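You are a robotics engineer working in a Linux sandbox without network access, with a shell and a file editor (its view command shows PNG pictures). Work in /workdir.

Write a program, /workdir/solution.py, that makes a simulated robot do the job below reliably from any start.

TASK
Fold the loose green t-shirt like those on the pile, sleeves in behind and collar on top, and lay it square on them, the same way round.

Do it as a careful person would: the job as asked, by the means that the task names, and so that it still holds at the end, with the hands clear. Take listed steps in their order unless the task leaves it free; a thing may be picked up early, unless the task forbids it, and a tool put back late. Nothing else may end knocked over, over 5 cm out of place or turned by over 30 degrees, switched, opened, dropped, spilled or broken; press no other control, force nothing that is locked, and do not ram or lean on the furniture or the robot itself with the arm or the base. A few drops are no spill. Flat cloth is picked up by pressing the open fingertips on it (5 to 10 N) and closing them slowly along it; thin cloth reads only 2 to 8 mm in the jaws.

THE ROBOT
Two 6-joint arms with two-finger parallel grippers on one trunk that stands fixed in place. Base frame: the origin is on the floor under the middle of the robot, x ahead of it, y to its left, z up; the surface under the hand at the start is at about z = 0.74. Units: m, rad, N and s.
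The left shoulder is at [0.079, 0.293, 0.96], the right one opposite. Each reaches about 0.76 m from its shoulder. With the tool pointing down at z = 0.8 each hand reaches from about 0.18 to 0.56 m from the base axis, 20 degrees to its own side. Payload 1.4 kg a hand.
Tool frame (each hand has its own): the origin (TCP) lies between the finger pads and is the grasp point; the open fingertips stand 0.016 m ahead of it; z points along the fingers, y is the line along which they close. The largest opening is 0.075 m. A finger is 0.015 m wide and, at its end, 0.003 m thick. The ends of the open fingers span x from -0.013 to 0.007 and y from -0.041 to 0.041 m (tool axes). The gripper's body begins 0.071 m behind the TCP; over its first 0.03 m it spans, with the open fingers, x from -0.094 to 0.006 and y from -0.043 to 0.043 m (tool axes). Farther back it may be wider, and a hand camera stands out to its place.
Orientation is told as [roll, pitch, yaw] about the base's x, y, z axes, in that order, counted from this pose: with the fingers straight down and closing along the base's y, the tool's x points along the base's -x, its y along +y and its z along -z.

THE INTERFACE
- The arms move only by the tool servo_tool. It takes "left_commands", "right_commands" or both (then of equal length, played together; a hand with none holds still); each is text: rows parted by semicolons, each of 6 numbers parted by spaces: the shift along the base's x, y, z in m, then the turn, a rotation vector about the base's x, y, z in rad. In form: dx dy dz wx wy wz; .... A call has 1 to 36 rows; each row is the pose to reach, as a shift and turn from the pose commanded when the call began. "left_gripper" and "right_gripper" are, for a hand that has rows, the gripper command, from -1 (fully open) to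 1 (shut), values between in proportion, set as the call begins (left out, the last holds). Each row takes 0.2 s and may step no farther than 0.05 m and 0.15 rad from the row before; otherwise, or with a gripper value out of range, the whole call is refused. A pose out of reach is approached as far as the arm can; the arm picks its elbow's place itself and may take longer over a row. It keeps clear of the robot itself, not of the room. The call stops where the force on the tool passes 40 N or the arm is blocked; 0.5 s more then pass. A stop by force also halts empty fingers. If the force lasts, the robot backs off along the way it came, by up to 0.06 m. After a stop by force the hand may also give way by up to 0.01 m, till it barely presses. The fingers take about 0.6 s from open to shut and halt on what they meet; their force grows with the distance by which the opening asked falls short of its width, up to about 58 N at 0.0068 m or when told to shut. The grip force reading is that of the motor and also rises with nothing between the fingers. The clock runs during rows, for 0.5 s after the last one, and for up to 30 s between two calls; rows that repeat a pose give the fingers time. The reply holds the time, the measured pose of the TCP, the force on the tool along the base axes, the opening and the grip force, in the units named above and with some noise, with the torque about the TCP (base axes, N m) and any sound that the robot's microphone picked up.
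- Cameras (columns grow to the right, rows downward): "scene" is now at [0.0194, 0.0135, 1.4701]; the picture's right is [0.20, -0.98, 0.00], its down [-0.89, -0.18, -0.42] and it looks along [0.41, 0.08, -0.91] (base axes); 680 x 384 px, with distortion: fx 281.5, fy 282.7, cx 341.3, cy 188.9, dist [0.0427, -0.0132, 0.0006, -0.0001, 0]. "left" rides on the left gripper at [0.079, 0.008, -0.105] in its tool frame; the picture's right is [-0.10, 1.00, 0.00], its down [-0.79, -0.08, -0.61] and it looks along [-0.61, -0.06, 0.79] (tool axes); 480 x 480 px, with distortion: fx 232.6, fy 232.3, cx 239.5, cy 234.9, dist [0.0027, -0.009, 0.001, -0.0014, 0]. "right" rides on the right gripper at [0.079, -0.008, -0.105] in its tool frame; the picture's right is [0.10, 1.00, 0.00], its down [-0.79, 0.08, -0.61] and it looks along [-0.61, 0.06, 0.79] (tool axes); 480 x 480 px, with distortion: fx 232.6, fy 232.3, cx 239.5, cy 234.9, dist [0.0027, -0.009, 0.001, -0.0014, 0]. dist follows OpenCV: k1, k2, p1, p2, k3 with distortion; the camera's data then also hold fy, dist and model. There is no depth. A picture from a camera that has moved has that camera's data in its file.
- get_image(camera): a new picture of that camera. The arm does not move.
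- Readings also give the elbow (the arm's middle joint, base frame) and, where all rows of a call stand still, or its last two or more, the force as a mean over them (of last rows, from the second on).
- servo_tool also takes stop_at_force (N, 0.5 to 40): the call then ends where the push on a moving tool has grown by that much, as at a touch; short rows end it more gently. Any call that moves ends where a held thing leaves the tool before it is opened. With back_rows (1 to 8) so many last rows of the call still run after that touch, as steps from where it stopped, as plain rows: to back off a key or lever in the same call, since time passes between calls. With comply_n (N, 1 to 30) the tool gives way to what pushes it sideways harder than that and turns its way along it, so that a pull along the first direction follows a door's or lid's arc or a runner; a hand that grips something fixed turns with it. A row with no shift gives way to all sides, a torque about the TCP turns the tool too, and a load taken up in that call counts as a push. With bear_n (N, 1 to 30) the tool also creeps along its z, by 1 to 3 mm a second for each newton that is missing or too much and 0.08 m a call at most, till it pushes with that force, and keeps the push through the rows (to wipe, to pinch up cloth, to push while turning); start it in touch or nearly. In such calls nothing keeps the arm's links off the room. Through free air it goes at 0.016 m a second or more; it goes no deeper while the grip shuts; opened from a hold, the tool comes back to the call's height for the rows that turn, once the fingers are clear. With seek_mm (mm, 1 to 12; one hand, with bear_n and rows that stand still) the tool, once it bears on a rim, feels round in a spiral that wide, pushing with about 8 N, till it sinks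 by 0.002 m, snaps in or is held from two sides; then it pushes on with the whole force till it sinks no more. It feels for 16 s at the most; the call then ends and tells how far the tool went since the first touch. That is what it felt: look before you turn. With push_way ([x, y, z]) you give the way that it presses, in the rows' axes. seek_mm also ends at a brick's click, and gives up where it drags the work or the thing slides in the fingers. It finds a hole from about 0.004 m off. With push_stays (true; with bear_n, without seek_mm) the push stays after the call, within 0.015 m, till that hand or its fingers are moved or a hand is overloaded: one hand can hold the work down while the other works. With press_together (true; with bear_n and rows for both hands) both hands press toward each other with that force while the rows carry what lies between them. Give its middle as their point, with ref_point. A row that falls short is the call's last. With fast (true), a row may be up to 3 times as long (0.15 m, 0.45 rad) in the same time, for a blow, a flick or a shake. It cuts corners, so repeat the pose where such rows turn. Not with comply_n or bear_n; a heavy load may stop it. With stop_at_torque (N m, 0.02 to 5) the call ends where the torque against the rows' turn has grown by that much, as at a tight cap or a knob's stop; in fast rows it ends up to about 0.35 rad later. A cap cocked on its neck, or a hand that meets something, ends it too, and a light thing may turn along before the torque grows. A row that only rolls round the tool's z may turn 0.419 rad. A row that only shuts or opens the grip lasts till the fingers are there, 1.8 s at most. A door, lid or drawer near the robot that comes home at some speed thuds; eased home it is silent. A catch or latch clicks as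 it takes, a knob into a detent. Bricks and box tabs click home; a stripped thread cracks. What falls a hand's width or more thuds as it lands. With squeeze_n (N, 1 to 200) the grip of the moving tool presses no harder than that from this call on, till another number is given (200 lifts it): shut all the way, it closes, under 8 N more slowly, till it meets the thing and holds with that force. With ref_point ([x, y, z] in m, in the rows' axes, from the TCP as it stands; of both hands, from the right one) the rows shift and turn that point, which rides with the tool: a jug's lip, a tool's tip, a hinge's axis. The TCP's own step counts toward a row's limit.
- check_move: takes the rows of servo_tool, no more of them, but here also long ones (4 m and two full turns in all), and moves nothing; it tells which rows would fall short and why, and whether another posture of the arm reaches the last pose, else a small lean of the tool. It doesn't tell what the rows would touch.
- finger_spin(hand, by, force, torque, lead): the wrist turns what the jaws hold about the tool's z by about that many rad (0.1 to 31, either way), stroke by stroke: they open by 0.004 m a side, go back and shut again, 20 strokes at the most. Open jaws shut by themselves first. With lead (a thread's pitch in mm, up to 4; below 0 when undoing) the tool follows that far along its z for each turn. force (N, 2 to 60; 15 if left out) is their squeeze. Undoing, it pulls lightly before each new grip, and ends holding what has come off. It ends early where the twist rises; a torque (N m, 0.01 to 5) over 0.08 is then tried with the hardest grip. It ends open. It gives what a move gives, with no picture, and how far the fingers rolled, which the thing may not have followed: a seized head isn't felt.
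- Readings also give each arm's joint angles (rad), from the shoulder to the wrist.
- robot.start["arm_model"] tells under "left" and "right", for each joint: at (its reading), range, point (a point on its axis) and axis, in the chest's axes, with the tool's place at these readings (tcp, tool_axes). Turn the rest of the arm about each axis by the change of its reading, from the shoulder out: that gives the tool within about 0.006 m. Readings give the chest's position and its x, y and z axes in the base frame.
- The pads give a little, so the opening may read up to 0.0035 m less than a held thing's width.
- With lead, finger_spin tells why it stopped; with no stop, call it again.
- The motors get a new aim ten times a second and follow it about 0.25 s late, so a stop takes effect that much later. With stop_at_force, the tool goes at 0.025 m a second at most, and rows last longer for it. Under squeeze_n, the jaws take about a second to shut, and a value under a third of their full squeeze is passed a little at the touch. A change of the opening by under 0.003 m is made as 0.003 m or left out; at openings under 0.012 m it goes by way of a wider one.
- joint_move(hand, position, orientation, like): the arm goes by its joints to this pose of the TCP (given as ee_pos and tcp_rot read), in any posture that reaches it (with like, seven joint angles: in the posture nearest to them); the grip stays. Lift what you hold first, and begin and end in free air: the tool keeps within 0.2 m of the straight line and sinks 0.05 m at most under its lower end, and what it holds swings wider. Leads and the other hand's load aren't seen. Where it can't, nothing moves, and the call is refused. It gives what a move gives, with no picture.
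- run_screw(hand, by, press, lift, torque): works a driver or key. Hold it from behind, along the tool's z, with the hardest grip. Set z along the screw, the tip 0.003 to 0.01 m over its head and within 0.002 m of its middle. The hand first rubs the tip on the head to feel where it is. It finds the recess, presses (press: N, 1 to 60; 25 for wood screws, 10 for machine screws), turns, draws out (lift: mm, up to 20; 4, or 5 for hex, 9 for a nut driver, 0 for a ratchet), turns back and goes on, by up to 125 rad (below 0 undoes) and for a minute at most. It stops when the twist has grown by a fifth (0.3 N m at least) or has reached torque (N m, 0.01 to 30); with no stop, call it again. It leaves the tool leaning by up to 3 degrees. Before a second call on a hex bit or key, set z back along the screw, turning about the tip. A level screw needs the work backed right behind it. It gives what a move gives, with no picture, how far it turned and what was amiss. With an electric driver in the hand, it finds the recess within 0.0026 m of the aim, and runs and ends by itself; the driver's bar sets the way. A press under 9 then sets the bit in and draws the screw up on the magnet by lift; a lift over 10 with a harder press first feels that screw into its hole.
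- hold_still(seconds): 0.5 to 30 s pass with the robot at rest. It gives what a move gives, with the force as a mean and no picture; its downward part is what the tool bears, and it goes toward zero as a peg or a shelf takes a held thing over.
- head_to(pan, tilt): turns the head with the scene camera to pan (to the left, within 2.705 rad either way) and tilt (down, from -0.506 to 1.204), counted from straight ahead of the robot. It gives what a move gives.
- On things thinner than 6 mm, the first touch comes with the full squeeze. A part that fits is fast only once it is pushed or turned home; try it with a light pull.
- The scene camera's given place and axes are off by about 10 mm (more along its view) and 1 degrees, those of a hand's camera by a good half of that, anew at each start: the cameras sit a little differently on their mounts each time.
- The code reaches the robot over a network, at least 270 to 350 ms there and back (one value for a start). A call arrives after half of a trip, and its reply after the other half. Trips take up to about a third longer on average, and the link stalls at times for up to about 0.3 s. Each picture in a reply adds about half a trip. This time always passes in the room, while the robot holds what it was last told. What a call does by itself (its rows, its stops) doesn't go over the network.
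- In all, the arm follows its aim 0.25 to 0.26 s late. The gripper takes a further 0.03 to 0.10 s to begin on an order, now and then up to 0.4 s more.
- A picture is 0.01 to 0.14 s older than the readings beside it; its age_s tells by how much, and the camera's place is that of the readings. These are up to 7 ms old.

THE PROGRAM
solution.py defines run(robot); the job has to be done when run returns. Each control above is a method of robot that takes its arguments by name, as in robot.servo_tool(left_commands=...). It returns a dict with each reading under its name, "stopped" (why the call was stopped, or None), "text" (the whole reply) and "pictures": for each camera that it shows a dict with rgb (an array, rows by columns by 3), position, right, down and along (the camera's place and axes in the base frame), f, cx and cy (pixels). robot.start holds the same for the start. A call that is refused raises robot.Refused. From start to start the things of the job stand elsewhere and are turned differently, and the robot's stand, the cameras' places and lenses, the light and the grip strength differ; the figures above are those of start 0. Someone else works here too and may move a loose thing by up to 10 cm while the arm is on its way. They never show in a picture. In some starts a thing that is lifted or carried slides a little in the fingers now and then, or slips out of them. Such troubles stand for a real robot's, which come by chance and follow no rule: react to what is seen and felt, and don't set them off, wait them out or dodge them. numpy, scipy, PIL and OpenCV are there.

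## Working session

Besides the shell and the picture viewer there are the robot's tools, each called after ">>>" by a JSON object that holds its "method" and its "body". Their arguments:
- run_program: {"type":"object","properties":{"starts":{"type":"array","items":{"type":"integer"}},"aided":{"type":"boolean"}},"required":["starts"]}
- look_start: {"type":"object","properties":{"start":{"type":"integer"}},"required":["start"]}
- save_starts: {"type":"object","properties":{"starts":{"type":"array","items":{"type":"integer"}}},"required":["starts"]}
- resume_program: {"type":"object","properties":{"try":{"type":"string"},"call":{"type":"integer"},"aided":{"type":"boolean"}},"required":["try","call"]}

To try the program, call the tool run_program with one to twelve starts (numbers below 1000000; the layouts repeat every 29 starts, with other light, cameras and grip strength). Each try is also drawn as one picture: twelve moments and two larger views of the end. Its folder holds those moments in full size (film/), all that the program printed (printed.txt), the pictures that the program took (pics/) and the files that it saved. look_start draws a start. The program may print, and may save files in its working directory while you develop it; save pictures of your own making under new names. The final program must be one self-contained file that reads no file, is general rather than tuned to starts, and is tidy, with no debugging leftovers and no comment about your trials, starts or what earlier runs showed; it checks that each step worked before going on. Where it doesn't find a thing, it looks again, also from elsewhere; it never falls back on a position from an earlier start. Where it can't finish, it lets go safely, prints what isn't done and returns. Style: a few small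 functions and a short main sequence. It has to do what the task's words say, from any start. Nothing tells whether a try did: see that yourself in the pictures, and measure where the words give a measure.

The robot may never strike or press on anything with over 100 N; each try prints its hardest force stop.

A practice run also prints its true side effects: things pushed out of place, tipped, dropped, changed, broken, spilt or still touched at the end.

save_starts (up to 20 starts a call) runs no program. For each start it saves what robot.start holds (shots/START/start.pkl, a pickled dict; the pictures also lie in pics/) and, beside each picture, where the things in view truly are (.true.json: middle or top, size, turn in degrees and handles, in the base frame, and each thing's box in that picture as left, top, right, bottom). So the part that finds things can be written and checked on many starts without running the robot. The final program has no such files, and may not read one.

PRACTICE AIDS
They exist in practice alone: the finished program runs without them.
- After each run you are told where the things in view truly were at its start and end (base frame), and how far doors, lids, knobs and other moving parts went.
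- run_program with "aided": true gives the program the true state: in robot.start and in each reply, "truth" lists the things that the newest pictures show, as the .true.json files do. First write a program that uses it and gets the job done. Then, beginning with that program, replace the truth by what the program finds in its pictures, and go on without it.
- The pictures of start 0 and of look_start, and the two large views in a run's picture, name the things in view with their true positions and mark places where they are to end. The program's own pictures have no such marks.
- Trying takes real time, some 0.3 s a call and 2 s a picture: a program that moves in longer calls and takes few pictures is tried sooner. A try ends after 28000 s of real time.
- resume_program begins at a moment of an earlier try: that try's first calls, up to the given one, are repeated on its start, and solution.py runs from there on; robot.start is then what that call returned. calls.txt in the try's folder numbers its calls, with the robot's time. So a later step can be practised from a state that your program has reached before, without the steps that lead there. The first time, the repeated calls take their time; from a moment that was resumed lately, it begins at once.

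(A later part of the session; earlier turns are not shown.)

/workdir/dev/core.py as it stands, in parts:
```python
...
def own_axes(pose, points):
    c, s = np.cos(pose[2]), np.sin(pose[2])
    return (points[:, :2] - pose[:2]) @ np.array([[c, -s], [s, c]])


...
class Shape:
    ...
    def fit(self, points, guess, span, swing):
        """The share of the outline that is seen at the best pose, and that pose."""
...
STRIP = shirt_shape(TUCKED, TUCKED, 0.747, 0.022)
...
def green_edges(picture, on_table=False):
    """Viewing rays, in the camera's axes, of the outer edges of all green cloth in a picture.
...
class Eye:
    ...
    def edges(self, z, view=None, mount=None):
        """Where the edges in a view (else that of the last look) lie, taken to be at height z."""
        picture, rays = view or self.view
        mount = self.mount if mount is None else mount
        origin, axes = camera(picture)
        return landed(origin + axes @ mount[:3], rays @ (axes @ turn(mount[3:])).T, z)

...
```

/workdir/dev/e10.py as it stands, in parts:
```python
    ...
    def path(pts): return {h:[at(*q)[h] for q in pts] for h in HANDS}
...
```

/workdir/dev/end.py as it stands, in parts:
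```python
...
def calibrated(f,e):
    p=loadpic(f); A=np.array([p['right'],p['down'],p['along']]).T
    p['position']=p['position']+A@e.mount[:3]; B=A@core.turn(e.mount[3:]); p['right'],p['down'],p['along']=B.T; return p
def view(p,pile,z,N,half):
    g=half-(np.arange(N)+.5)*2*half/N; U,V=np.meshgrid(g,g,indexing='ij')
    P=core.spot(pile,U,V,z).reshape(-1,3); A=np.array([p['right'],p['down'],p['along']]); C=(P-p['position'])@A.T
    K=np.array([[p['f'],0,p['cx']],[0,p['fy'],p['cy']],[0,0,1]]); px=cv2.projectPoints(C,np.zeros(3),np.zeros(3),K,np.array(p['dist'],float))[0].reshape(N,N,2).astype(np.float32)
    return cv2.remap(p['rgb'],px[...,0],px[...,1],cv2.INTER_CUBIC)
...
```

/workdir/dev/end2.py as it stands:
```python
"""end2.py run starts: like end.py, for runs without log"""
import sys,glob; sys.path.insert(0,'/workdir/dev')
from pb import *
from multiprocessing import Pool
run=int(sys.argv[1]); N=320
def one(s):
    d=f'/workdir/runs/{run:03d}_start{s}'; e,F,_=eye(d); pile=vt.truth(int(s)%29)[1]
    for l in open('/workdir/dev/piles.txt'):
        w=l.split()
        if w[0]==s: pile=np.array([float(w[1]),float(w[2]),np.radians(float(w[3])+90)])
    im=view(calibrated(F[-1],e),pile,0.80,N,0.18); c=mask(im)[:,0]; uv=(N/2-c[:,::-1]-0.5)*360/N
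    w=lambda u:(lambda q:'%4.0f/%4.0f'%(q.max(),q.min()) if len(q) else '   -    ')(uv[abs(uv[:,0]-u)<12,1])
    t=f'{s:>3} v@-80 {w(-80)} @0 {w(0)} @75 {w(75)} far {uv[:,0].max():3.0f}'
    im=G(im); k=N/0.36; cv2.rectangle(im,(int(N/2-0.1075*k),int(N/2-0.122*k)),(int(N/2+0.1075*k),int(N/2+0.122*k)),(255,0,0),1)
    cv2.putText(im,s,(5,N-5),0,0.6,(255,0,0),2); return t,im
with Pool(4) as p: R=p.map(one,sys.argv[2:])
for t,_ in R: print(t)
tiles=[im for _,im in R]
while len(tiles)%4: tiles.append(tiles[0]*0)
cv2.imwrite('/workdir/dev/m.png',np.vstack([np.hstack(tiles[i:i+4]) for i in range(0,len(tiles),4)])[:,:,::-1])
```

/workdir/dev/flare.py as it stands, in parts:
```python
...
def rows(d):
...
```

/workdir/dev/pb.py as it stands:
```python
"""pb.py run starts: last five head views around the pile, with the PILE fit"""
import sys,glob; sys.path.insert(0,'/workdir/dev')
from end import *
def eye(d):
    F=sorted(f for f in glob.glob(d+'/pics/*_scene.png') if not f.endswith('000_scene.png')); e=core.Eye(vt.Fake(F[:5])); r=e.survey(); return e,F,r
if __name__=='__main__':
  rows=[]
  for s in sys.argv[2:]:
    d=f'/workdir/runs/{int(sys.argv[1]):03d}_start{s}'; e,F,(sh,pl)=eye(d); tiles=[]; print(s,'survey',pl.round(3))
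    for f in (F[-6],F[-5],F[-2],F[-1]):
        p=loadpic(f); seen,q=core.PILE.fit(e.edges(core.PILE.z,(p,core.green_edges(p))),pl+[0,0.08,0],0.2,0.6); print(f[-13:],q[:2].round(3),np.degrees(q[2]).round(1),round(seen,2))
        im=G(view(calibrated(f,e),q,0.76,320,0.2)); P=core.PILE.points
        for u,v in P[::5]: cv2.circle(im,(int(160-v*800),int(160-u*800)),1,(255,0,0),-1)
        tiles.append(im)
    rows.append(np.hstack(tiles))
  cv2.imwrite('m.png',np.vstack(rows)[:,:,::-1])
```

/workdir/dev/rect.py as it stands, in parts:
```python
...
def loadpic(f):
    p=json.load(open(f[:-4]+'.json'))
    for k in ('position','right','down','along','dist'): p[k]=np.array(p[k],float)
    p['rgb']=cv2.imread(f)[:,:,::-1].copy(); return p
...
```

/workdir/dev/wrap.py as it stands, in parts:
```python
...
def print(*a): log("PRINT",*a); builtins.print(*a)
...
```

>>> {"method": "run_program", "body": {"starts": [181,182,183,184,185,186,187,188,189,190,191,192]}}

```text
start 181: the program ran to its end; ended at 174 s after 67 calls; force stops 0; side effects: none; picture: runs/055_start181/film.png
truly, at the start (base frame, m): green t-shirt middle [0.555, 0.085, 0.742], its own corners (two of the hem, then the upper outer ends) [[0.284, 0.251, 0.742], [0.307, -0.113, 0.743], [0.699, -0.181, 0.743], [0.664, 0.367, 0.743]], the middle of its top edge [0.779, 0.099, 0.742], 100% lying open; folded green t-shirt middle [0.423, -0.335, 0.771], turned -77.0 degrees; folded green t-shirt middle [0.416, -0.331, 0.75], turned -80.0 degrees
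truly, at the end (base frame, m): green t-shirt middle [0.418, -0.336, 0.798], its own corners (two of the hem, then the upper outer ends) [[0.513, -0.293, 0.807], [0.494, -0.327, 0.798], [0.458, -0.279, 0.814], [0.482, -0.332, 0.802]], the middle of its top edge [0.53, -0.308, 0.783], 27% lying open; folded green t-shirt middle [0.423, -0.335, 0.771], turned -77.0 degrees; folded green t-shirt middle [0.416, -0.331, 0.75], turned -80.0 degrees

start 182: the program ran to its end; ended at 220 s after 79 calls; force stops 0; side effects: none; picture: runs/055_start182/film.png
truly, at the start (base frame, m): green t-shirt middle [0.469, 0.054, 0.742], its own corners (two of the hem, then the upper outer ends) [[0.215, 0.243, 0.742], [0.204, -0.121, 0.743], [0.588, -0.224, 0.743], [0.604, 0.324, 0.743]], the middle of its top edge [0.693, 0.047, 0.742], 100% lying open; folded green t-shirt middle [0.398, -0.412, 0.771], turned -60.0 degrees; folded green t-shirt middle [0.39, -0.41, 0.75], turned -63.0 degrees
truly, at the end (base frame, m): green t-shirt middle [0.421, -0.422, 0.796], its own corners (two of the hem, then the upper outer ends) [[0.493, -0.341, 0.791], [0.528, -0.438, 0.802], [0.468, -0.377, 0.798], [0.452, -0.404, 0.786]], the middle of its top edge [0.532, -0.377, 0.782], 29% lying open; folded green t-shirt middle [0.415, -0.41, 0.771], turned -61.0 degrees; folded green t-shirt middle [0.408, -0.412, 0.75], turned -63.0 degrees
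The shirt does not lie folded on the pile as it should: the shirt juts out beyond the pile.

start 183: the program ran to its end; ended at 187 s after 70 calls; force stops 0; side effects: none; picture: runs/055_start183/film.png
truly, at the start (base frame, m): green t-shirt middle [0.465, 0.067, 0.742], its own corners (two of the hem, then the upper outer ends) [[0.187, 0.22, 0.742], [0.227, -0.143, 0.743], [0.621, -0.192, 0.743], [0.561, 0.353, 0.743]], the middle of its top edge [0.688, 0.091, 0.742], 100% lying open; folded green t-shirt middle [0.316, -0.299, 0.771], turned -95.0 degrees; folded green t-shirt middle [0.311, -0.293, 0.75], turned -97.0 degrees
truly, at the end (base frame, m): green t-shirt middle [0.315, -0.294, 0.799], its own corners (two of the hem, then the upper outer ends) [[0.408, -0.263, 0.793], [0.395, -0.322, 0.8], [0.37, -0.248, 0.817], [0.357, -0.294, 0.791]], the middle of its top edge [0.437, -0.31, 0.78], 27% lying open; folded green t-shirt middle [0.316, -0.299, 0.771], turned -95.0 degrees; folded green t-shirt middle [0.31, -0.293, 0.75], turned -97.0 degrees

start 184: the program ran to its end; ended at 177 s after 67 calls; force stops 0; side effects: none; picture: runs/055_start184/film.png
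truly, at the start (base frame, m): green t-shirt middle [0.493, 0.095, 0.742], its own corners (two of the hem, then the upper outer ends) [[0.205, 0.229, 0.742], [0.269, -0.13, 0.743], [0.666, -0.153, 0.743], [0.57, 0.387, 0.743]], the middle of its top edge [0.713, 0.134, 0.742], 100% lying open; folded green t-shirt middle [0.402, -0.302, 0.771], turned -84.0 degrees; folded green t-shirt middle [0.396, -0.297, 0.75], turned -87.0 degrees
truly, at the end (base frame, m): green t-shirt middle [0.397, -0.3, 0.799], its own corners (two of the hem, then the upper outer ends) [[0.472, -0.251, 0.812], [0.476, -0.296, 0.8], [0.45, -0.246, 0.809], [0.446, -0.308, 0.792]], the middle of its top edge [0.521, -0.293, 0.782], 27% lying open; folded green t-shirt middle [0.402, -0.302, 0.771], turned -84.0 degrees; folded green t-shirt middle [0.396, -0.297, 0.75], turned -87.0 degrees

start 185: the program ran to its end; ended at 227 s after 82 calls; force stops 0; side effects: none; picture: runs/055_start185/film.png
truly, at the start (base frame, m): green t-shirt middle [0.487, 0.067, 0.742], its own corners (two of the hem, then the upper outer ends) [[0.212, 0.225, 0.742], [0.245, -0.138, 0.743], [0.638, -0.195, 0.742], [0.589, 0.351, 0.743]], the middle of its top edge [0.71, 0.087, 0.742], 100% lying open; folded green t-shirt middle [0.328, -0.374, 0.771], turned -56.0 degrees; folded green t-shirt middle [0.32, -0.373, 0.75], turned -58.0 degrees
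truly, at the end (base frame, m): green t-shirt middle [0.338, -0.371, 0.798], its own corners (two of the hem, then the upper outer ends) [[0.411, -0.301, 0.786], [0.423, -0.354, 0.796], [0.371, -0.299, 0.807], [0.389, -0.344, 0.787]], the middle of its top edge [0.458, -0.332, 0.784], 27% lying open; folded green t-shirt middle [0.35, -0.366, 0.771], turned -65.0 degrees; folded green t-shirt middle [0.342, -0.367, 0.75], turned -67.0 degrees

start 186: the program ran to its end; ended at 188 s after 67 calls; force stops 0; side effects: none; picture: runs/055_start186/film.png
truly, at the start (base frame, m): green t-shirt middle [0.519, 0.158, 0.742], its own corners (two of the hem, then the upper outer ends) [[0.236, 0.302, 0.742], [0.288, -0.059, 0.743], [0.684, -0.096, 0.743], [0.605, 0.448, 0.743]], the middle of its top edge [0.741, 0.19, 0.742], 100% lying open; folded green t-shirt middle [0.464, -0.288, 0.771], turned -107.0 degrees; folded green t-shirt middle [0.46, -0.281, 0.75], turned -109.0 degrees
truly, at the end (base frame, m): green t-shirt middle [0.458, -0.282, 0.799], its own corners (two of the hem, then the upper outer ends) [[0.585, -0.251, 0.788], [0.534, -0.302, 0.803], [0.522, -0.242, 0.808], [0.502, -0.279, 0.787]], the middle of its top edge [0.576, -0.327, 0.782], 27% lying open; folded green t-shirt middle [0.464, -0.288, 0.771], turned -107.0 degrees; folded green t-shirt middle [0.46, -0.281, 0.75], turned -109.0 degrees

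start 187: the program ran to its end; ended at 224 s after 80 calls; force stops 0; side effects: none; picture: runs/055_start187/film.png
truly, at the start (base frame, m): green t-shirt middle [0.475, -0.047, 0.742], its own corners (two of the hem, then the upper outer ends) [[0.182, 0.076, 0.742], [0.26, -0.281, 0.743], [0.657, -0.288, 0.743], [0.54, 0.248, 0.743]], the middle of its top edge [0.694, 0.0, 0.742], 100% lying open; folded green t-shirt middle [0.288, -0.448, 0.771], turned -90.0 degrees; folded green t-shirt middle [0.282, -0.443, 0.75], turned -93.0 degrees
truly, at the end (base frame, m): green t-shirt middle [0.3, -0.454, 0.798], its own corners (two of the hem, then the upper outer ends) [[0.404, -0.423, 0.79], [0.373, -0.488, 0.796], [0.351, -0.405, 0.807], [0.356, -0.467, 0.796]], the middle of its top edge [0.422, -0.458, 0.78], 27% lying open; folded green t-shirt middle [0.302, -0.457, 0.771], turned -91.0 degrees; folded green t-shirt middle [0.295, -0.453, 0.75], turned -94.0 degrees

start 188: the program ran to its end; ended at 227 s after 81 calls; force stops 0; side effects: none; picture: runs/055_start188/film.png
truly, at the start (base frame, m): green t-shirt middle [0.47, -0.07, 0.742], its own corners (two of the hem, then the upper outer ends) [[0.201, 0.099, 0.742], [0.22, -0.265, 0.743], [0.61, -0.337, 0.743], [0.583, 0.211, 0.743]], the middle of its top edge [0.694, -0.058, 0.742], 100% lying open; folded green t-shirt middle [0.36, -0.545, 0.771], turned -101.0 degrees; folded green t-shirt middle [0.355, -0.538, 0.75], turned -104.0 degrees
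truly, at the end (base frame, m): green t-shirt middle [0.337, -0.548, 0.797], its own corners (two of the hem, then the upper outer ends) [[0.434, -0.525, 0.806], [0.421, -0.598, 0.79], [0.399, -0.529, 0.809], [0.381, -0.562, 0.807]], the middle of its top edge [0.449, -0.586, 0.783], 28% lying open; folded green t-shirt middle [0.342, -0.546, 0.771], turned -102.0 degrees; folded green t-shirt middle [0.337, -0.542, 0.75], turned -104.0 degrees

start 189: the program ran to its end; ended at 195 s after 69 calls; force stops 0; side effects: none; picture: runs/055_start189/film.png
truly, at the start (base frame, m): green t-shirt middle [0.502, 0.075, 0.742], its own corners (two of the hem, then the upper outer ends) [[0.227, 0.232, 0.742], [0.26, -0.131, 0.743], [0.654, -0.187, 0.743], [0.603, 0.36, 0.743]], the middle of its top edge [0.725, 0.095, 0.742], 100% lying open; folded green t-shirt middle [0.395, -0.311, 0.771], turned -107.0 degrees; folded green t-shirt middle [0.391, -0.304, 0.75], turned -110.0 degrees
truly, at the end (base frame, m): green t-shirt middle [0.385, -0.31, 0.798], its own corners (two of the hem, then the upper outer ends) [[0.47, -0.314, 0.794], [0.454, -0.334, 0.796], [0.464, -0.31, 0.8], [0.434, -0.312, 0.788]], the middle of its top edge [0.506, -0.345, 0.783], 29% lying open; folded green t-shirt middle [0.395, -0.311, 0.771], turned -107.0 degrees; folded green t-shirt middle [0.391, -0.304, 0.75], turned -110.0 degrees

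start 190: the program ran to its end; ended at 218 s after 80 calls; force stops 0; side effects: none; picture: runs/055_start190/film.png
truly, at the start (base frame, m): green t-shirt middle [0.504, 0.1, 0.742], its own corners (two of the hem, then the upper outer ends) [[0.222, 0.245, 0.742], [0.272, -0.116, 0.743], [0.667, -0.154, 0.743], [0.592, 0.389, 0.743]], the middle of its top edge [0.726, 0.131, 0.742], 100% lying open; folded green t-shirt middle [0.424, -0.391, 0.771], turned -99.0 degrees; folded green t-shirt middle [0.419, -0.385, 0.75], turned -101.0 degrees
truly, at the end (base frame, m): green t-shirt middle [0.407, -0.397, 0.797], its own corners (two of the hem, then the upper outer ends) [[0.503, -0.39, 0.799], [0.495, -0.411, 0.804], [0.475, -0.372, 0.804], [0.438, -0.398, 0.786]], the middle of its top edge [0.528, -0.425, 0.783], 28% lying open; folded green t-shirt middle [0.415, -0.395, 0.771], turned -98.0 degrees; folded green t-shirt middle [0.41, -0.39, 0.75], turned -101.0 degrees

start 191: the program ran to its end; ended at 178 s after 67 calls; force stops 0; side effects: none; picture: runs/055_start191/film.png
truly, at the start (base frame, m): green t-shirt middle [0.551, 0.081, 0.742], its own corners (two of the hem, then the upper outer ends) [[0.27, 0.229, 0.742], [0.317, -0.133, 0.743], [0.712, -0.175, 0.743], [0.642, 0.369, 0.743]], the middle of its top edge [0.773, 0.11, 0.742], 100% lying open; folded green t-shirt middle [0.4, -0.306, 0.771], turned -97.0 degrees; folded green t-shirt middle [0.395, -0.3, 0.75], turned -100.0 degrees
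truly, at the end (base frame, m): green t-shirt middle [0.395, -0.302, 0.798], its own corners (two of the hem, then the upper outer ends) [[0.473, -0.301, 0.798], [0.496, -0.323, 0.791], [0.452, -0.265, 0.812], [0.439, -0.292, 0.798]], the middle of its top edge [0.515, -0.333, 0.787], 27% lying open; folded green t-shirt middle [0.4, -0.306, 0.771], turned -97.0 degrees; folded green t-shirt middle [0.395, -0.3, 0.75], turned -100.0 degrees

start 192: the program ran to its end; ended at 218 s after 79 calls; force stops 0; side effects: none; picture: runs/055_start192/film.png
truly, at the start (base frame, m): green t-shirt middle [0.457, 0.045, 0.742], its own corners (two of the hem, then the upper outer ends) [[0.193, 0.221, 0.742], [0.202, -0.144, 0.743], [0.591, -0.226, 0.743], [0.577, 0.323, 0.743]], the middle of its top edge [0.681, 0.051, 0.742], 100% lying open; folded green t-shirt middle [0.295, -0.428, 0.771], turned -68.0 degrees; folded green t-shirt middle [0.287, -0.425, 0.75], turned -71.0 degrees
truly, at the end (base frame, m): green t-shirt middle [0.307, -0.437, 0.796], its own corners (two of the hem, then the upper outer ends) [[0.368, -0.355, 0.789], [0.423, -0.445, 0.789], [0.367, -0.39, 0.794], [0.351, -0.444, 0.786]], the middle of its top edge [0.423, -0.393, 0.78], 28% lying open; folded green t-shirt middle [0.309, -0.438, 0.771], turned -71.0 degrees; folded green t-shirt middle [0.301, -0.438, 0.75], turned -73.0 degrees
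```

```bash
cd /workdir && cat >> dev/piles.txt <<E
182 0.415 -0.41 -61
185 0.35 -0.366 -65
187 0.302 -0.457 -91
188 0.342 -0.546 -102
190 0.415 -0.395 -98
192 0.309 -0.438 -71
E
python3 dev/end2.py 55 181 182 183 184 185 186 187 188 189 190 191 192
```

```text
181 v@-80  120/-103 @0  123/-103 @75  119/-100 far 119
182 v@-80  124/-118 @0  125/-124 @75  131/-146 far 124
183 v@-80  113/ -96 @0  115/ -92 @75  114/ -92 far 120
184 v@-80  118/-100 @0  119/ -94 @75  118/ -95 far 118
185 v@-80  121/ -95 @0  124/ -94 @75  128/ -96 far 118
186 v@-80  103/ -98 @0  105/ -96 @75  112/ -96 far 110
187 v@-80  119/-107 @0  122/-102 @75  128/-103 far 122
188 v@-80  123/-102 @0  127/-103 @75  118/-110 far 113
189 v@-80  107/-103 @0  110/-106 @75  106/-111 far 119
190 v@-80  114/-102 @0  118/-105 @75  109/-105 far 110
191 v@-80  110/-100 @0  112/ -97 @75  109/-104 far 111
192 v@-80  122/-103 @0  125/-103 @75  130/-102 far 125
```

View /workdir/dev/m.png

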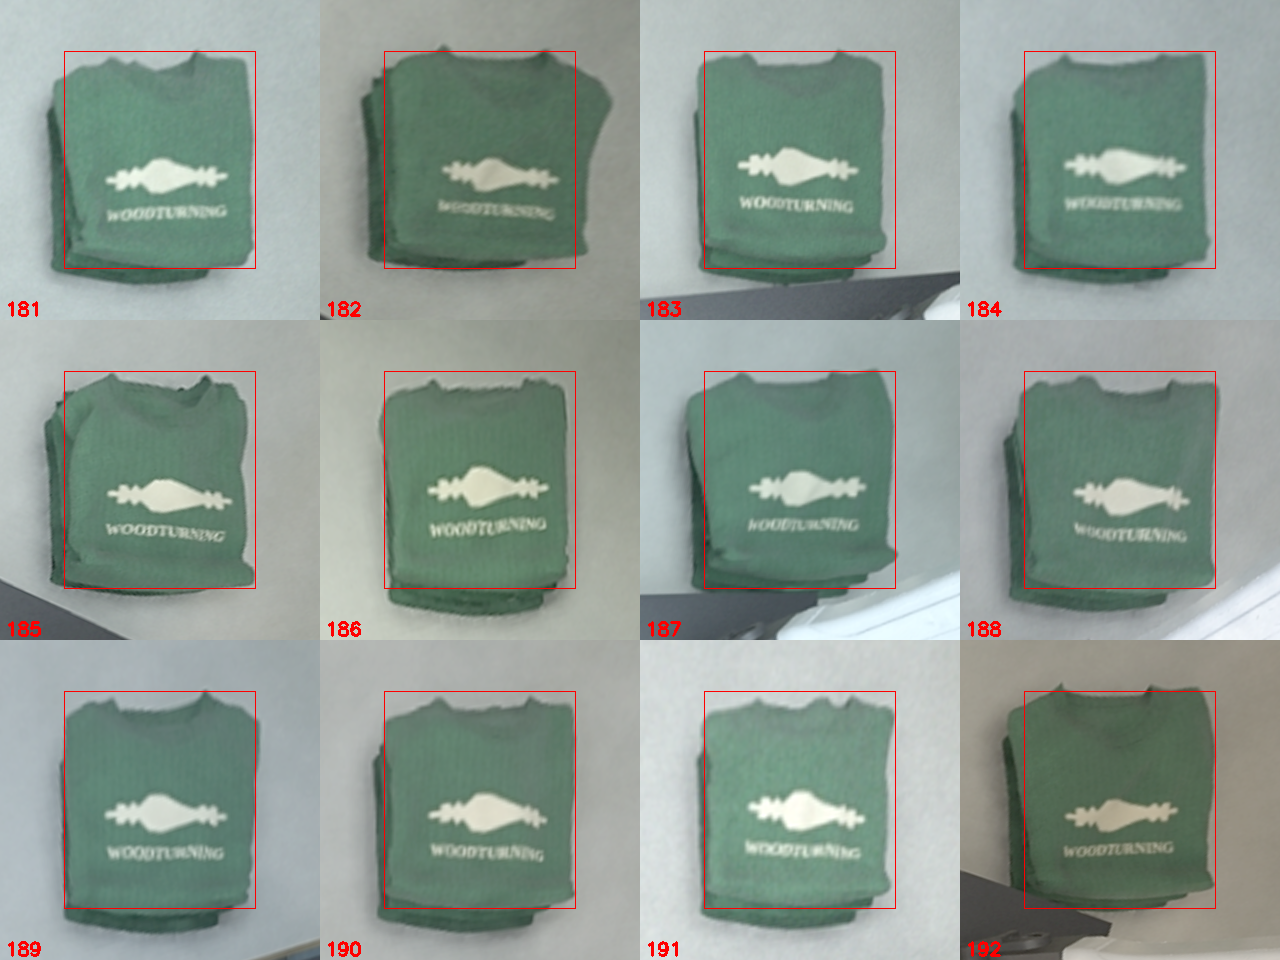

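View /workdir/runs/055_start182/film.png

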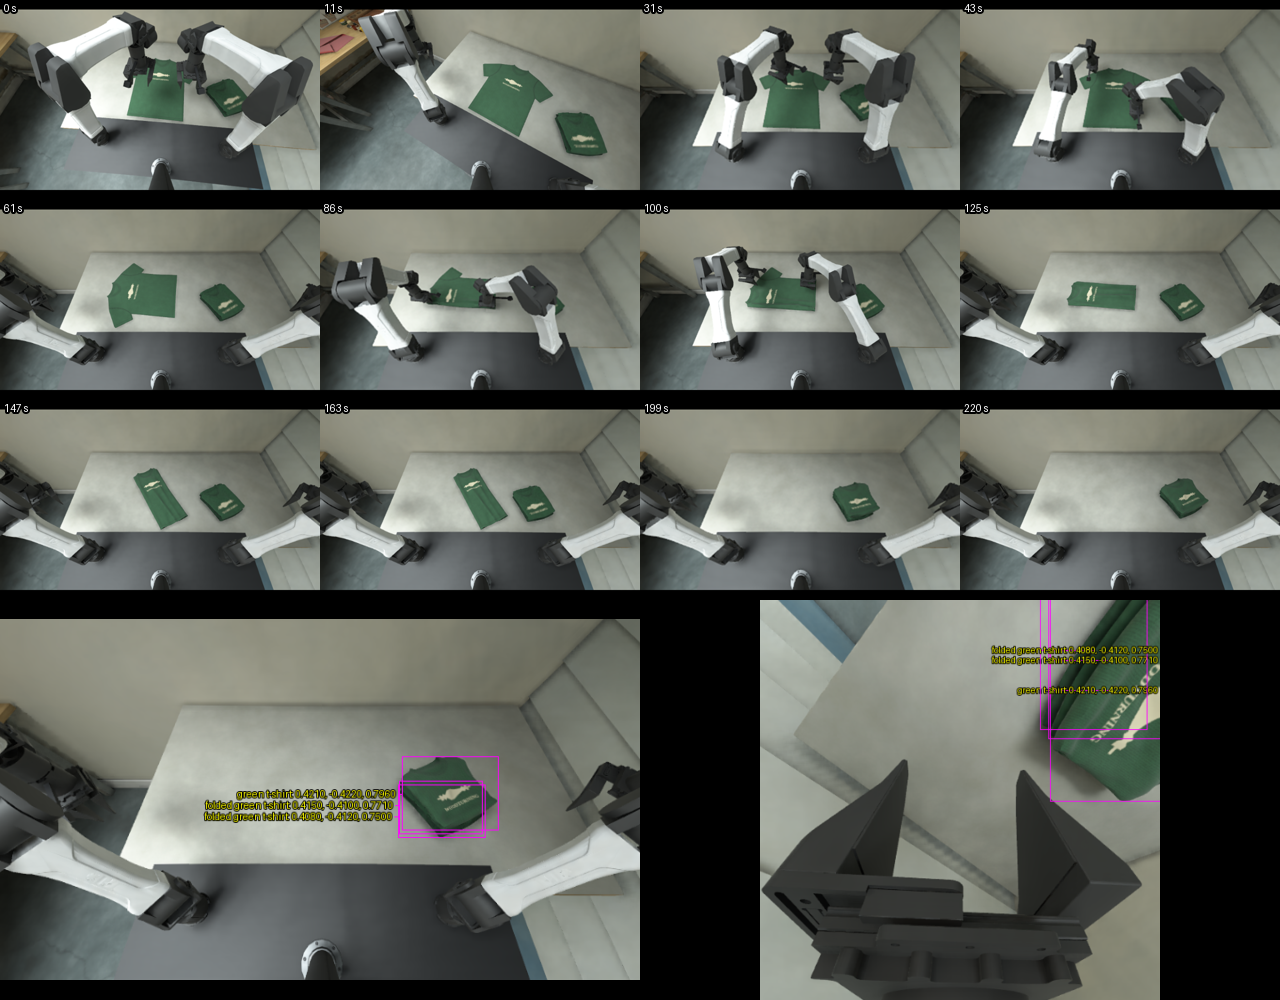

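```bash
cd /workdir && ls runs/055_start182/pics runs/055_start182/film; cut -c1-150 runs/055_start182/calls.txt | tail -32; ls dev; cat dev/mk.sh; cat dev/wrap.py
```

```text
runs/055_start182/film:
00_0s.png
01_11s.png
02_31s.png
03_43s.png
04_61s.png
05_86s.png
06_100s.png
07_125s.png
08_147s.png
09_163s.png
10_199s.png
11_220s.png

runs/055_start182/pics:
000_left.json
000_left.png
000_right.json
000_right.png
000_scene.json
000_scene.png
004_scene.json
004_scene.png
006_scene.json
006_scene.png
008_scene.json
008_scene.png
010_scene.json
010_scene.png
013_left.json
013_left.png
014_right.json
014_right.png
017_left.json
017_left.png
018_right.json
018_right.png
021_left.json
021_left.png
022_right.json
022_right.png
025_scene.json
025_scene.png
028_scene.json
028_scene.png
035_scene.json
035_scene.png
038_scene.json
038_scene.png
049_scene.json
049_scene.png
052_scene.json
052_scene.png
063_scene.json
063_scene.png
066_scene.json
066_scene.png
072_scene.json
072_scene.png
078_scene.json
078_scene.png
080_scene.json
080_scene.png
082_scene.json
082_scene.png
089_scene.json
089_scene.png
094_scene.json
094_scene.png
101_scene.json
101_scene.png
48 131.7 s servo_tool
49 132.2 s get_image
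50 134.2 s servo_tool
51 136.2 s servo_tool
52 141.8 s servo_tool
53 146.2 s servo_tool
54 146.6 s get_image
55 151.2 s servo_tool
56 155.2 s servo_tool
57 157.5 s servo_tool
58 160.0 s servo_tool
59 160.4 s get_image
60 162.0 s servo_tool
61 162.5 s get_image
62 168.4 s servo_tool
63 168.8 s get_image
64 170.5 s servo_tool
65 172.7 s servo_tool
66 178.6 s servo_tool
67 182.1 s servo_tool
68 185.8 s servo_tool
69 186.2 s get_image
70 191.6 s servo_tool
71 192.9 s servo_tool
72 198.8 s servo_tool
73 199.2 s get_image
74 200.7 s servo_tool
75 207.1 s servo_tool
76 210.8 s servo_tool
77 213.1 s servo_tool
78 219.2 s servo_tool
79 219.6 s get_image
back.py
base.py
body.py
cal.py
col.py
coll.pkl
coll.py
coll2.py
coll3.py
core.py
core_020.py
core_022.py
core_024.py
core_026.py
core_028.py
core_033.py
core_039.py
core_040.py
core_048.py
core_049.py
core_053.py
core_old.py
creep.py
crop.py
cyc.py
e1.py
e10.py
e11.py
e12.py
e13.py
e2.py
e3.py
e4.py
e5.py
e6.py
e7.py
e8.py
e9.py
end.py
end2.py
ev.sh
far.py
fin.py
fin2.py
flare.py
geo.py
half.py
hand.py
hang.py
hc.py
hc2.py
hc3.py
hc4.pkl
hc4.py
hc5.py
hc6.py
hc7.py
hd.py
hp.py
hv.py
hw.py
ik.py
ks.py
ks2.py
ks3.py
kt.py
lp.py
m.png
m1.png
map.py
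map2.py
mk.sh
mkres.py
mkres2.py
mont.py
mounts.pkl
mt.py
off.pkl
pats.py
pb.py
pchk.pkl
pchk.py
pile.py
pile2.py
piles.txt
plan.py
pp.py
pp2.py
reach.py
rec.py
rect.py
rend.py
res.py
see.py
seq.py
sg.py
sheet.py
sheet0.png
sheet1.png
sheet2.png
sheet3.png
sheet4.png
skew.py
sl.py
slow.py
sr.py
st.py
states.py
states2.py
sweep.py
t.py
tips.py
tl.py
top.py
topv.py
trk.py
v.sh
v0.py
var.py
vt.py
wid.py
wrap.py
x1.py
x2.py
x3.py
#!/bin/bash
cd /workdir; cat dev/core.py dev/wrap.py "$@" > solution.py; python3 -c "import solution"

# ================= dev wrapper
import builtins, traceback, time
def log(*a):
    with open("log.txt","a") as f: builtins.print(*a,file=f)
IDS={(0.3486, 0.1844, 0.9528): 0, (0.3435, 0.2609, 0.9836): 1, (0.326, 0.2796, 0.9526): 2, (0.3074, 0.2465, 0.9525): 3, (0.3115, 0.1188, 0.9528): 4, (0.3294, 0.2203, 1.0072): 5, (0.3039, 0.1378, 1.0176): 6, (0.3533, 0.1776, 0.9526): 7, (0.3831, 0.2195, 0.9524): 8, (0.2953, 0.1531, 1.0129): 9, (0.3478, 0.1896, 0.9524): 10, (0.2831, 0.1764, 1.0275): 11, (0.342, 0.2852, 0.9819): 12, (0.2704, 0.0393, 0.9528): 13, (0.3264, 0.0708, 0.953): 14, (0.3485, 0.1852, 0.9526): 15, (0.3411, 0.1979, 0.9526): 16, (0.3576, 0.1674, 0.9527): 17, (0.3085, 0.1278, 0.9526): 18, (0.3151, 0.1133, 0.9524): 19, (0.317, 0.2345, 0.9887): 20, (0.3482, 0.2869, 0.9863): 21, (0.2961, 0.1538, 1.0042): 22, (0.3122, 0.1148, 0.9938): 23, (0.2838, 0.1757, 1.0113): 24, (0.2947, 0.1568, 0.9745): 25, (0.299, 0.148, 0.9758): 26, (0.3518, 0.1753, 0.9528): 27, (0.3545, 0.1768, 0.9525): 28}
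MORE={(276.9, 232.6): 64, (235.1, 232.6): 35, (291.9, 232.6): 77, (233.3, 232.6): 48}
def which(robot): return MORE.get(tuple(round(robot.start.get("pictures",{}).get(c,{"f":0})["f"],1) for c in ("scene","left")),IDS.get(tuple(robot.start["left_ee_pos"]),-1))
def where(): return "/".join(f.name for f in traceback.extract_stack()[:-2] if f.name not in ("play","move","fold_and_stack","run","<module>","main","core_run","look","glance","fold","approach","<listcomp>") and f.filename==where.__code__.co_filename)
class Proxy:
    def __init__(s,r): s.r=r; s.start=r.start; s.Refused=r.Refused; s.n=0; s.st=dict(r.start)
    def __getattr__(s,name):
        def call(**k):
            s.n+=1
            try: rep=getattr(s.r,name)(**k)
            except s.r.Refused as e: log(s.n,name,"REFUSED",e); raise
            line=f"{s.n} {name[:5]}{'' if k.get('camera','scene')=='scene' else 'H'} {where()} t={rep.get('time_s')} {rep.get('stopped') or ''}"
            for h in HANDS:
                if h+"_commands" in k:
                    rows=k[h+"_commands"].split(";"); last=np.array(rows[-1].split(),float)
                    R=lambda st:Rotation.from_euler("xyz",st[h+"_tcp_rot"]).as_matrix()@DOWN
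                    e=np.array(rep[h+"_ee_pos"])-s.st[h+"_ee_pos"]-last[:3]; w=turn_between(turn(last[3:])@R(s.st),R(rep))
                    line+=f" | {h[0]} n{len(rows)} {(rep[h+'_ee_pos']+R(rep)@TIP).round(3)} e{(e*1000).round().astype(int)} w{np.degrees(w).round().astype(int)} F{rep[h+'_force']} gap {rep[h+'_finger_gap']}"
            s.st.update(rep); log(line)
            for l in rep["text"].split("\n"):
                if name=="servo_tool" and not l.startswith(("time_s","left_","right_","chest","head pan","left joints","right joints")): log("      >>",l)
            if name=="get_image":
                for t in rep.get("truth",[]):
                    if "yaw" in t and t["centre"][2]>0.76: log("   pile",[*t["centre"][:2],t["yaw"]+90])
                    if "neck" in t:
                        if t.get("own_corners")!=getattr(s,"lt",None) or 1: log("   truth",{k:v for k,v in t.items() if k not in("name","corners","box")})
            return rep
        return call
_fit=Shape.fit
def fit(self,*a,**k):
    seen,pose=_fit(self,*a,**k)
    log("   fit",[n for n,v in globals().items() if v is self],pose[:2].round(4),np.degrees(pose[2]).round(1),"seen",round(float(seen),2)); return seen,pose
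Shape.fit=fit
_cal=calibrate
def calibrate(arms,eye,shirt,pile):
    choose(shirt,pile); _cal(arms,eye,shirt,pile); log("   offsets",[np.degrees(m.offsets).round(1) for m in arms.model.values()])
_over=Eye.overhang
def overhang(s,p):
    r=_over(s,p); log("   overhang",round(r,4)); return r
Eye.overhang=overhang
def print(*a): log("PRINT",*a); builtins.print(*a)
core_run=run
def run(robot):
    global START
    START=which(robot); log("start",START)
    if "variant" in globals(): variant(START)
    try: core_run(Proxy(robot))
    except Exception: log(traceback.format_exc()); raise

LAYOUTS=np.array([[0.439, 0.039, 0.274, -0.411], [0.54, 0.141, 0.444, -0.317], [0.466, 0.174, 0.428, -0.303], [0.436, 0.156, 0.418, -0.345], [0.5, -0.018, 0.427, -0.472], [0.543, 0.174, 0.416, -0.337], [0.474, 0.034, 0.365, -0.396], [0.542, 0.085, 0.423, -0.335], [0.456, 0.054, 0.398, -0.412], [0.453, 0.066, 0.316, -0.299], [0.48, 0.092, 0.402, -0.302], [0.475, 0.066, 0.328, -0.374], [0.506, 0.157, 0.464, -0.288], [0.462, -0.05, 0.288, -0.448], [0.457, -0.071, 0.36, -0.545], [0.489, 0.073, 0.395, -0.311], [0.492, 0.098, 0.424, -0.391], [0.538, 0.08, 0.4, -0.306], [0.444, 0.045, 0.295, -0.428], [0.443, 0.066, 0.378, -0.414], [0.459, 0.136, 0.472, -0.345], [0.458, 0.127, 0.309, -0.29], [0.433, 0.083, 0.355, -0.37], [0.503, 0.066, 0.46, -0.434], [0.482, 0.099, 0.411, -0.358], [0.435, 0.076, 0.317, -0.401], [0.448, 0.1, 0.311, -0.365], [0.451, 0.09, 0.358, -0.348], [0.442, 0.061, 0.405, -0.43]])
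def choose(shirt,pile):
    k=int(np.argmin(np.linalg.norm(LAYOUTS-np.r_[shirt[:2],pile[:2]],axis=1)))
    for starts,v in globals().get("VARS",[]):
        if k in [s%29 for s in starts]: globals().update(v); log("VAR",k,v)
```

```bash
cd /workdir && cat dev/pb.py; python3 - <<'E'
import cv2,numpy as np
d='runs/055_start182/pics/'
T=[]
for n in ('063','078','082','089','094','101'):
    im=cv2.imread(d+n+'_scene.png')[60:290,200:600]
    im=cv2.resize(im,None,fx=1.6,fy=1.6,interpolation=cv2.INTER_CUBIC); im=(255*(im/255.)**0.7).astype(np.uint8)
    cv2.putText(im,n,(5,25),0,0.8,(0,0,255),2);T.append(im)
cv2.imwrite('dev/m.png',np.vstack([np.hstack(T[i:i+2]) for i in (0,2,4)]))
E
```

```text
"""pb.py run starts: last five head views around the pile, with the PILE fit"""
import sys,glob; sys.path.insert(0,'/workdir/dev')
from end import *
def eye(d):
    F=sorted(f for f in glob.glob(d+'/pics/*_scene.png') if not f.endswith('000_scene.png')); e=core.Eye(vt.Fake(F[:5])); r=e.survey(); return e,F,r
if __name__=='__main__':
  rows=[]
  for s in sys.argv[2:]:
    d=f'/workdir/runs/{int(sys.argv[1]):03d}_start{s}'; e,F,(sh,pl)=eye(d); tiles=[]; print(s,'survey',pl.round(3))
    for f in (F[-6],F[-5],F[-2],F[-1]):
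        p=loadpic(f); seen,q=core.PILE.fit(e.edges(core.PILE.z,(p,core.green_edges(p))),pl+[0,0.08,0],0.2,0.6); print(f[-13:],q[:2].round(3),np.degrees(q[2]).round(1),round(seen,2))
        im=G(view(calibrated(f,e),q,0.76,320,0.2)); P=core.PILE.points
        for u,v in P[::5]: cv2.circle(im,(int(160-v*800),int(160-u*800)),1,(255,0,0),-1)
        tiles.append(im)
    rows.append(np.hstack(tiles))
  cv2.imwrite('m.png',np.vstack(rows)[:,:,::-1])
```

View /workdir/dev/m.png

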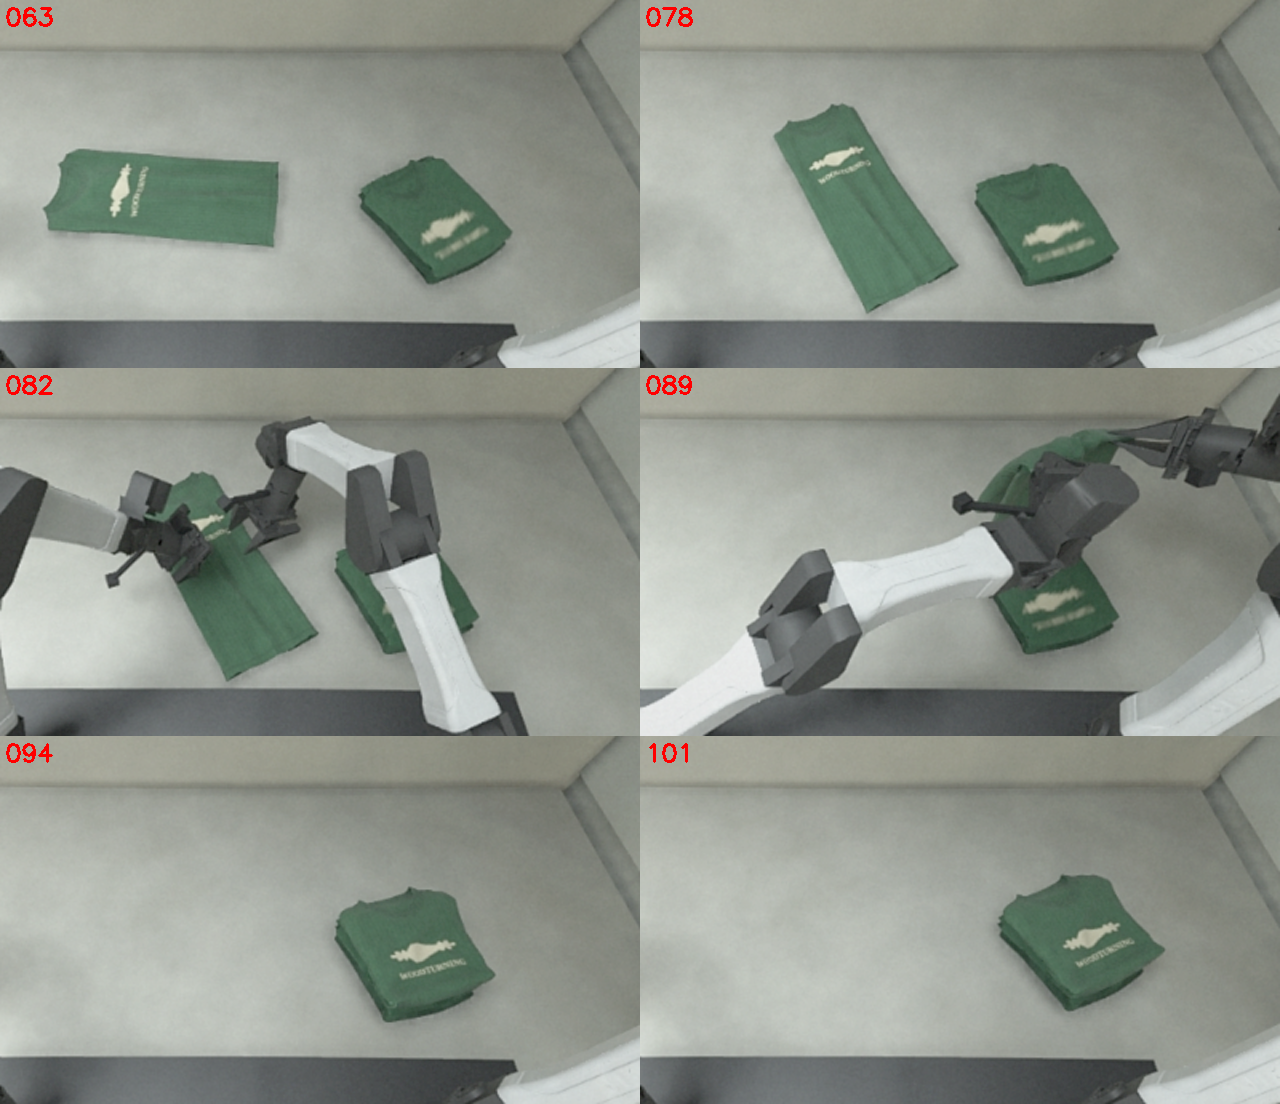

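```bash
cd /workdir && cat dev/wid.py; cat dev/end.py; cat dev/flare.py | head -40
```

```text
"""wid.py run starts: measured edges (left/right v) of the cloth after every step, in the fitted pose's axes"""
import sys,re,ast,glob,numpy as np; sys.path.insert(0,'/workdir/dev'); import core,vt
from rect import loadpic
def entries(d):
    L=open(d+'/log.txt').read().split('\n'); F=sorted(f for f in glob.glob(d+'/pics/*_scene.png') if not f.endswith('000_scene.png')); k=0; out=[]
    for i,l in enumerate(L):
        m=re.match(r'\d+ (\w+) (\S*)',l)
        if m and m[1]=="get_i":
            j=i+1; t=None; fits=[]
            while j<len(L) and L[j].startswith('   '):
                if L[j].startswith('   truth'): t=ast.literal_eval(L[j][9:])
                f=re.match(r"   fit \['(\w+)'\] \[\s*(\S+)\s+(\S+)\s*\] (\S+) seen (\S+)",L[j])
                if f: fits.append((f[1],np.array([float(f[2]),float(f[3]),np.radians(float(f[4]))]),float(f[5])))
                j+=1
            fits.sort(key=lambda f:(f[0]=='PILE',-f[2]))
            out.append(dict(file=F[k] if k<len(F) else None,where=m[2],truth=t,fits=fits,prev=L[i-1])); k+=1
    return out
def eye_of(d):
    m=[l for l in open(d+'/log.txt') if l.startswith('   mount')]
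    if m: e=core.Eye(None); e.mount=np.array(ast.literal_eval(m[0][9:])); return e,entries(d)
    E=entries(d); e=core.Eye(vt.Fake([x['file'] for x in E[:5]])); e.survey(); return e,E
if __name__=='__main__':
  for s in sys.argv[2:]:
    d=f'/workdir/runs/{int(sys.argv[1]):03d}_start{s}'; e,E=eye_of(d)
    for x in E[5:]:
        if not x['fits'] or x['fits'][0][0] not in('STRIP',) or 'moved' in x['where']: continue
        name,p,seen=x['fits'][0]; pic=loadpic(x['file']); P=core.own_axes(p,e.edges(0.747,(pic,core.green_edges(pic))))
        P=P[(abs(P[:,1])<0.17)&(abs(P[:,0])<0.3)]; row=''
        for u in (-0.22,-0.12,0,0.1,0.18):
            q=P[abs(P[:,0]-u)<0.01,1]; a,b=(np.median(q[q>0]) if (q>0).any() else np.nan),(np.median(q[q<0]) if (q<0).any() else np.nan)
            row+='| %3.0f %4.0f =%3.0f '%(a*1000,b*1000,(a-b)*1000)
        t=x['truth']; o=lambda q:'%4.0f'%(core.own_axes(p,np.array([q]))[0,1]*1000); c=t['own_corners']
        print(f'{s:>3} {np.degrees(p[2]):3.0f} {seen:4}',row,'neck',o(t['neck']),'hem',o(c[0]),o(c[1]),'slv',o(c[3]),o(c[2]),'top %2.0f'%((t['top_z']-.74)*1000))
"""end.py run starts: final head view (mount calibrated) in the true pile's axes, with measures"""
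import sys,glob,ast; sys.path.insert(0,'/workdir/dev')
from fin import *
import wid
def calibrated(f,e):
    p=loadpic(f); A=np.array([p['right'],p['down'],p['along']]).T
    p['position']=p['position']+A@e.mount[:3]; B=A@core.turn(e.mount[3:]); p['right'],p['down'],p['along']=B.T; return p
def view(p,pile,z,N,half):
    g=half-(np.arange(N)+.5)*2*half/N; U,V=np.meshgrid(g,g,indexing='ij')
    P=core.spot(pile,U,V,z).reshape(-1,3); A=np.array([p['right'],p['down'],p['along']]); C=(P-p['position'])@A.T
    K=np.array([[p['f'],0,p['cx']],[0,p['fy'],p['cy']],[0,0,1]]); px=cv2.projectPoints(C,np.zeros(3),np.zeros(3),K,np.array(p['dist'],float))[0].reshape(N,N,2).astype(np.float32)
    return cv2.remap(p['rgb'],px[...,0],px[...,1],cv2.INTER_CUBIC)
def true_pile(d,s):
    t=[l for l in open(d+'/log.txt') if l.startswith('   pile')]
    for l in open('/workdir/dev/piles.txt'):
        w=l.split()
        if not t and w[0]==s: return np.array([float(w[1]),float(w[2]),np.radians(float(w[3])+90)])
    if not t: return vt.truth(int(s)%29)[1]
    p=np.array(ast.literal_eval(t[-1][8:]),float); p[2]=np.radians(p[2]); return p
if __name__=='__main__':
  run=int(sys.argv[1]); tiles=[]; N=320
  for s in sys.argv[2:]:
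    d=f'/workdir/runs/{run:03d}_start{s}'; pile=true_pile(d,s); t=last_truth(d) if '   truth' in open(d+'/log.txt').read() else None; e,E=wid.eye_of(d)
    o=lambda p:np.r_[core.own_axes(pile,np.array([p]))[0],p[2]-0.781]*1000
    f=lambda p:'(%4.0f %4.0f %3.0f)'%tuple(o(p))
    im=view(calibrated(sorted(glob.glob(d+'/pics/*_scene.png'))[-1],e),pile,0.80,N,0.18); c=mask(im)[:,0]; uv=(N/2-c[:,::-1]-0.5)*360/N
    w=lambda u:(lambda q:'%4.0f/%4.0f'%(q.max(),q.min()) if len(q) else '   -    ')(uv[abs(uv[:,0]-u)<12,1])
    if not t: print(f'{s:>3} v@-80',w(-80),'@0',w(0),'@75',w(75),'far %3.0f'%uv[:,0].max())
    else: print(f'{s:>3} c',f(t['centre']),'top',round((t['top_z']-.781)*1000),'neck',f(t['neck']),'hem',f(t['own_corners'][0]),f(t['own_corners'][1]),'slv %3.0f'%(o(t['own_corners'][3])-o(t['own_corners'][2]))[1],'| v@-80',w(-80),'@0',w(0),'@75',w(75),'far %3.0f'%uv[:,0].max())
    im=G(im); k=N/0.36; cv2.rectangle(im,(int(N/2-0.1075*k),int(N/2-0.122*k)),(int(N/2+0.1075*k),int(N/2+0.122*k)),(255,0,0),1)
    cv2.putText(im,s,(5,N-5),0,0.6,(255,0,0),2); tiles.append(im)
  while len(tiles)%4: tiles.append(tiles[0]*0)
  cv2.imwrite('/workdir/dev/m.png',np.vstack([np.hstack(tiles[i:i+4]) for i in range(0,len(tiles),4)])[:,:,::-1])
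"""flare.py run starts: hand distance and flap spread after the waist pinch, at each picture"""
import sys,re,ast,numpy as np; sys.path.insert(0,'/workdir/dev'); import core,vt
def rows(d):
    L=open(d+'/log.txt').read().split('\n'); hands={}; out=[]; on=False; gaps={}
    for l in L:
        m=re.match(r'\d+ (\w+) (\S*)',l)
        if m: where=m[2]; kind=m[1]
        if m and m[1]=='servo':
            for h,p,g in re.findall(r'\| ([lr]) n\d+ \[([^\]]*)\].*?gap (\S+)',l): hands[h]=np.array(p.split(),float); gaps[h]=float(g)
            if where.endswith('pinch') and 'onto' in where: out.append(('pinch',dict(hands),None,dict(gaps)))
        if l.startswith('   truth') and ('onto' in where or out): out.append((where,dict(hands),ast.literal_eval(l[9:]),dict(gaps)))
        if l.startswith('TAG'): out.append((l[4:],None,None,None))
    return out
if __name__=='__main__':
  for s in sys.argv[2:]:
    d=f'/workdir/runs/{int(sys.argv[1]):03d}_start{s}'; q,pile=vt.truth(int(s)); line=f'{s:>3}'
    for w,h,t,g in rows(d):
        if h is None: line+='\n      '+w+' '; continue
        a=(h['l']-h['r']); D=np.linalg.norm(a); a/=D
        if t is None: line+=' pinch %3.0f g%.1f/%.1f'%(D*1000,g['l']*1000,g['r']*1000); continue
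        if D>0.25: a=core.spot(np.r_[0,0,pile[2]],0,1,0)
        c=np.array(t['own_corners']); line+=' | d%3.0f hem %3.0f slv %4.0f'%(D*1000,(c[0]-c[1])@a*1000,(c[3]-c[2])@a*1000)
    print(line)
```

```bash
cd /workdir && cat > dev/cmp.py <<'E'
"""cmp.py run:starts...: strip just before pick-up (rectified) and its widths, for unaided runs"""
import sys,glob; sys.path.insert(0,'/workdir/dev')
from pb import *
from multiprocessing import Pool
def one(a):
    run,s=a; d=f'/workdir/runs/{run:03d}_start{s}'; e,F,_=eye(d); best=None; rows=[]
    for f in F[5:]:
        p=loadpic(f); E=e.edges(0.747,(p,core.green_edges(p)))
        seen,q=core.STRIP.fit(E,(0.47,0.08,0.9),0.1,0.9)
        if seen>0.93:
            P=core.own_axes(q,E); P=P[(abs(P[:,1])<0.15)&(abs(P[:,0])<0.3)]; w=[]
            for u in (-0.22,-0.12,0,0.1,0.18):
                v=P[abs(P[:,0]-u)<0.01,1]; w.append((np.median(v[v>0])-np.median(v[v<0]))*1000)
            rows.append(np.round(w).astype(int)); best=f,q
    im=G(view(calibrated(best[0],e),best[1],0.747,480,0.28))[:,127:353].copy(); cv2.putText(im,s,(5,475),0,0.6,(255,0,0),2)
    return f'{s} {rows[0]} {rows[-1]}',im
A=[(int(a.split(':')[0]),s) for a in sys.argv[1:] for s in a.split(':')[1].split(',')]
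with Pool(4) as p: R=p.map(one,A)
for t,_ in R: print(t)
tiles=[im for _,im in R]
while len(tiles)%6: tiles.append(tiles[0]*0)
cv2.imwrite('/workdir/dev/m.png',np.vstack([np.hstack(tiles[i:i+6]) for i in range(0,len(tiles),6)])[:,:,::-1])
E
python3 dev/cmp.py 55:181,182,183,184,185,186,187,188,189,190,191,192
```

```text
181 [191 189 186 191 194] [189 186 183 188 192]
182 [199 195 194 194 197] [194 194 190 192 199]
183 [192 189 193 191 195] [191 186 190 190 194]
184 [189 183 186 186 191] [188 181 183 182 191]
185 [196 196 197 193 192] [208 191 191 190 189]
186 [188 188 188 189 194] [190 185 185 185 191]
187 [193 196 193 194 201] [194 193 190 192 196]
188 [192 190 199 199 206] [191 187 193 195 205]
189 [190 188 194 196 200] [187 185 189 192 198]
190 [190 191 200 197 197] [189 192 195 194 197]
191 [187 186 193 192 193] [185 183 188 189 193]
192 [188 193 196 193 195] [187 189 193 192 192]
```

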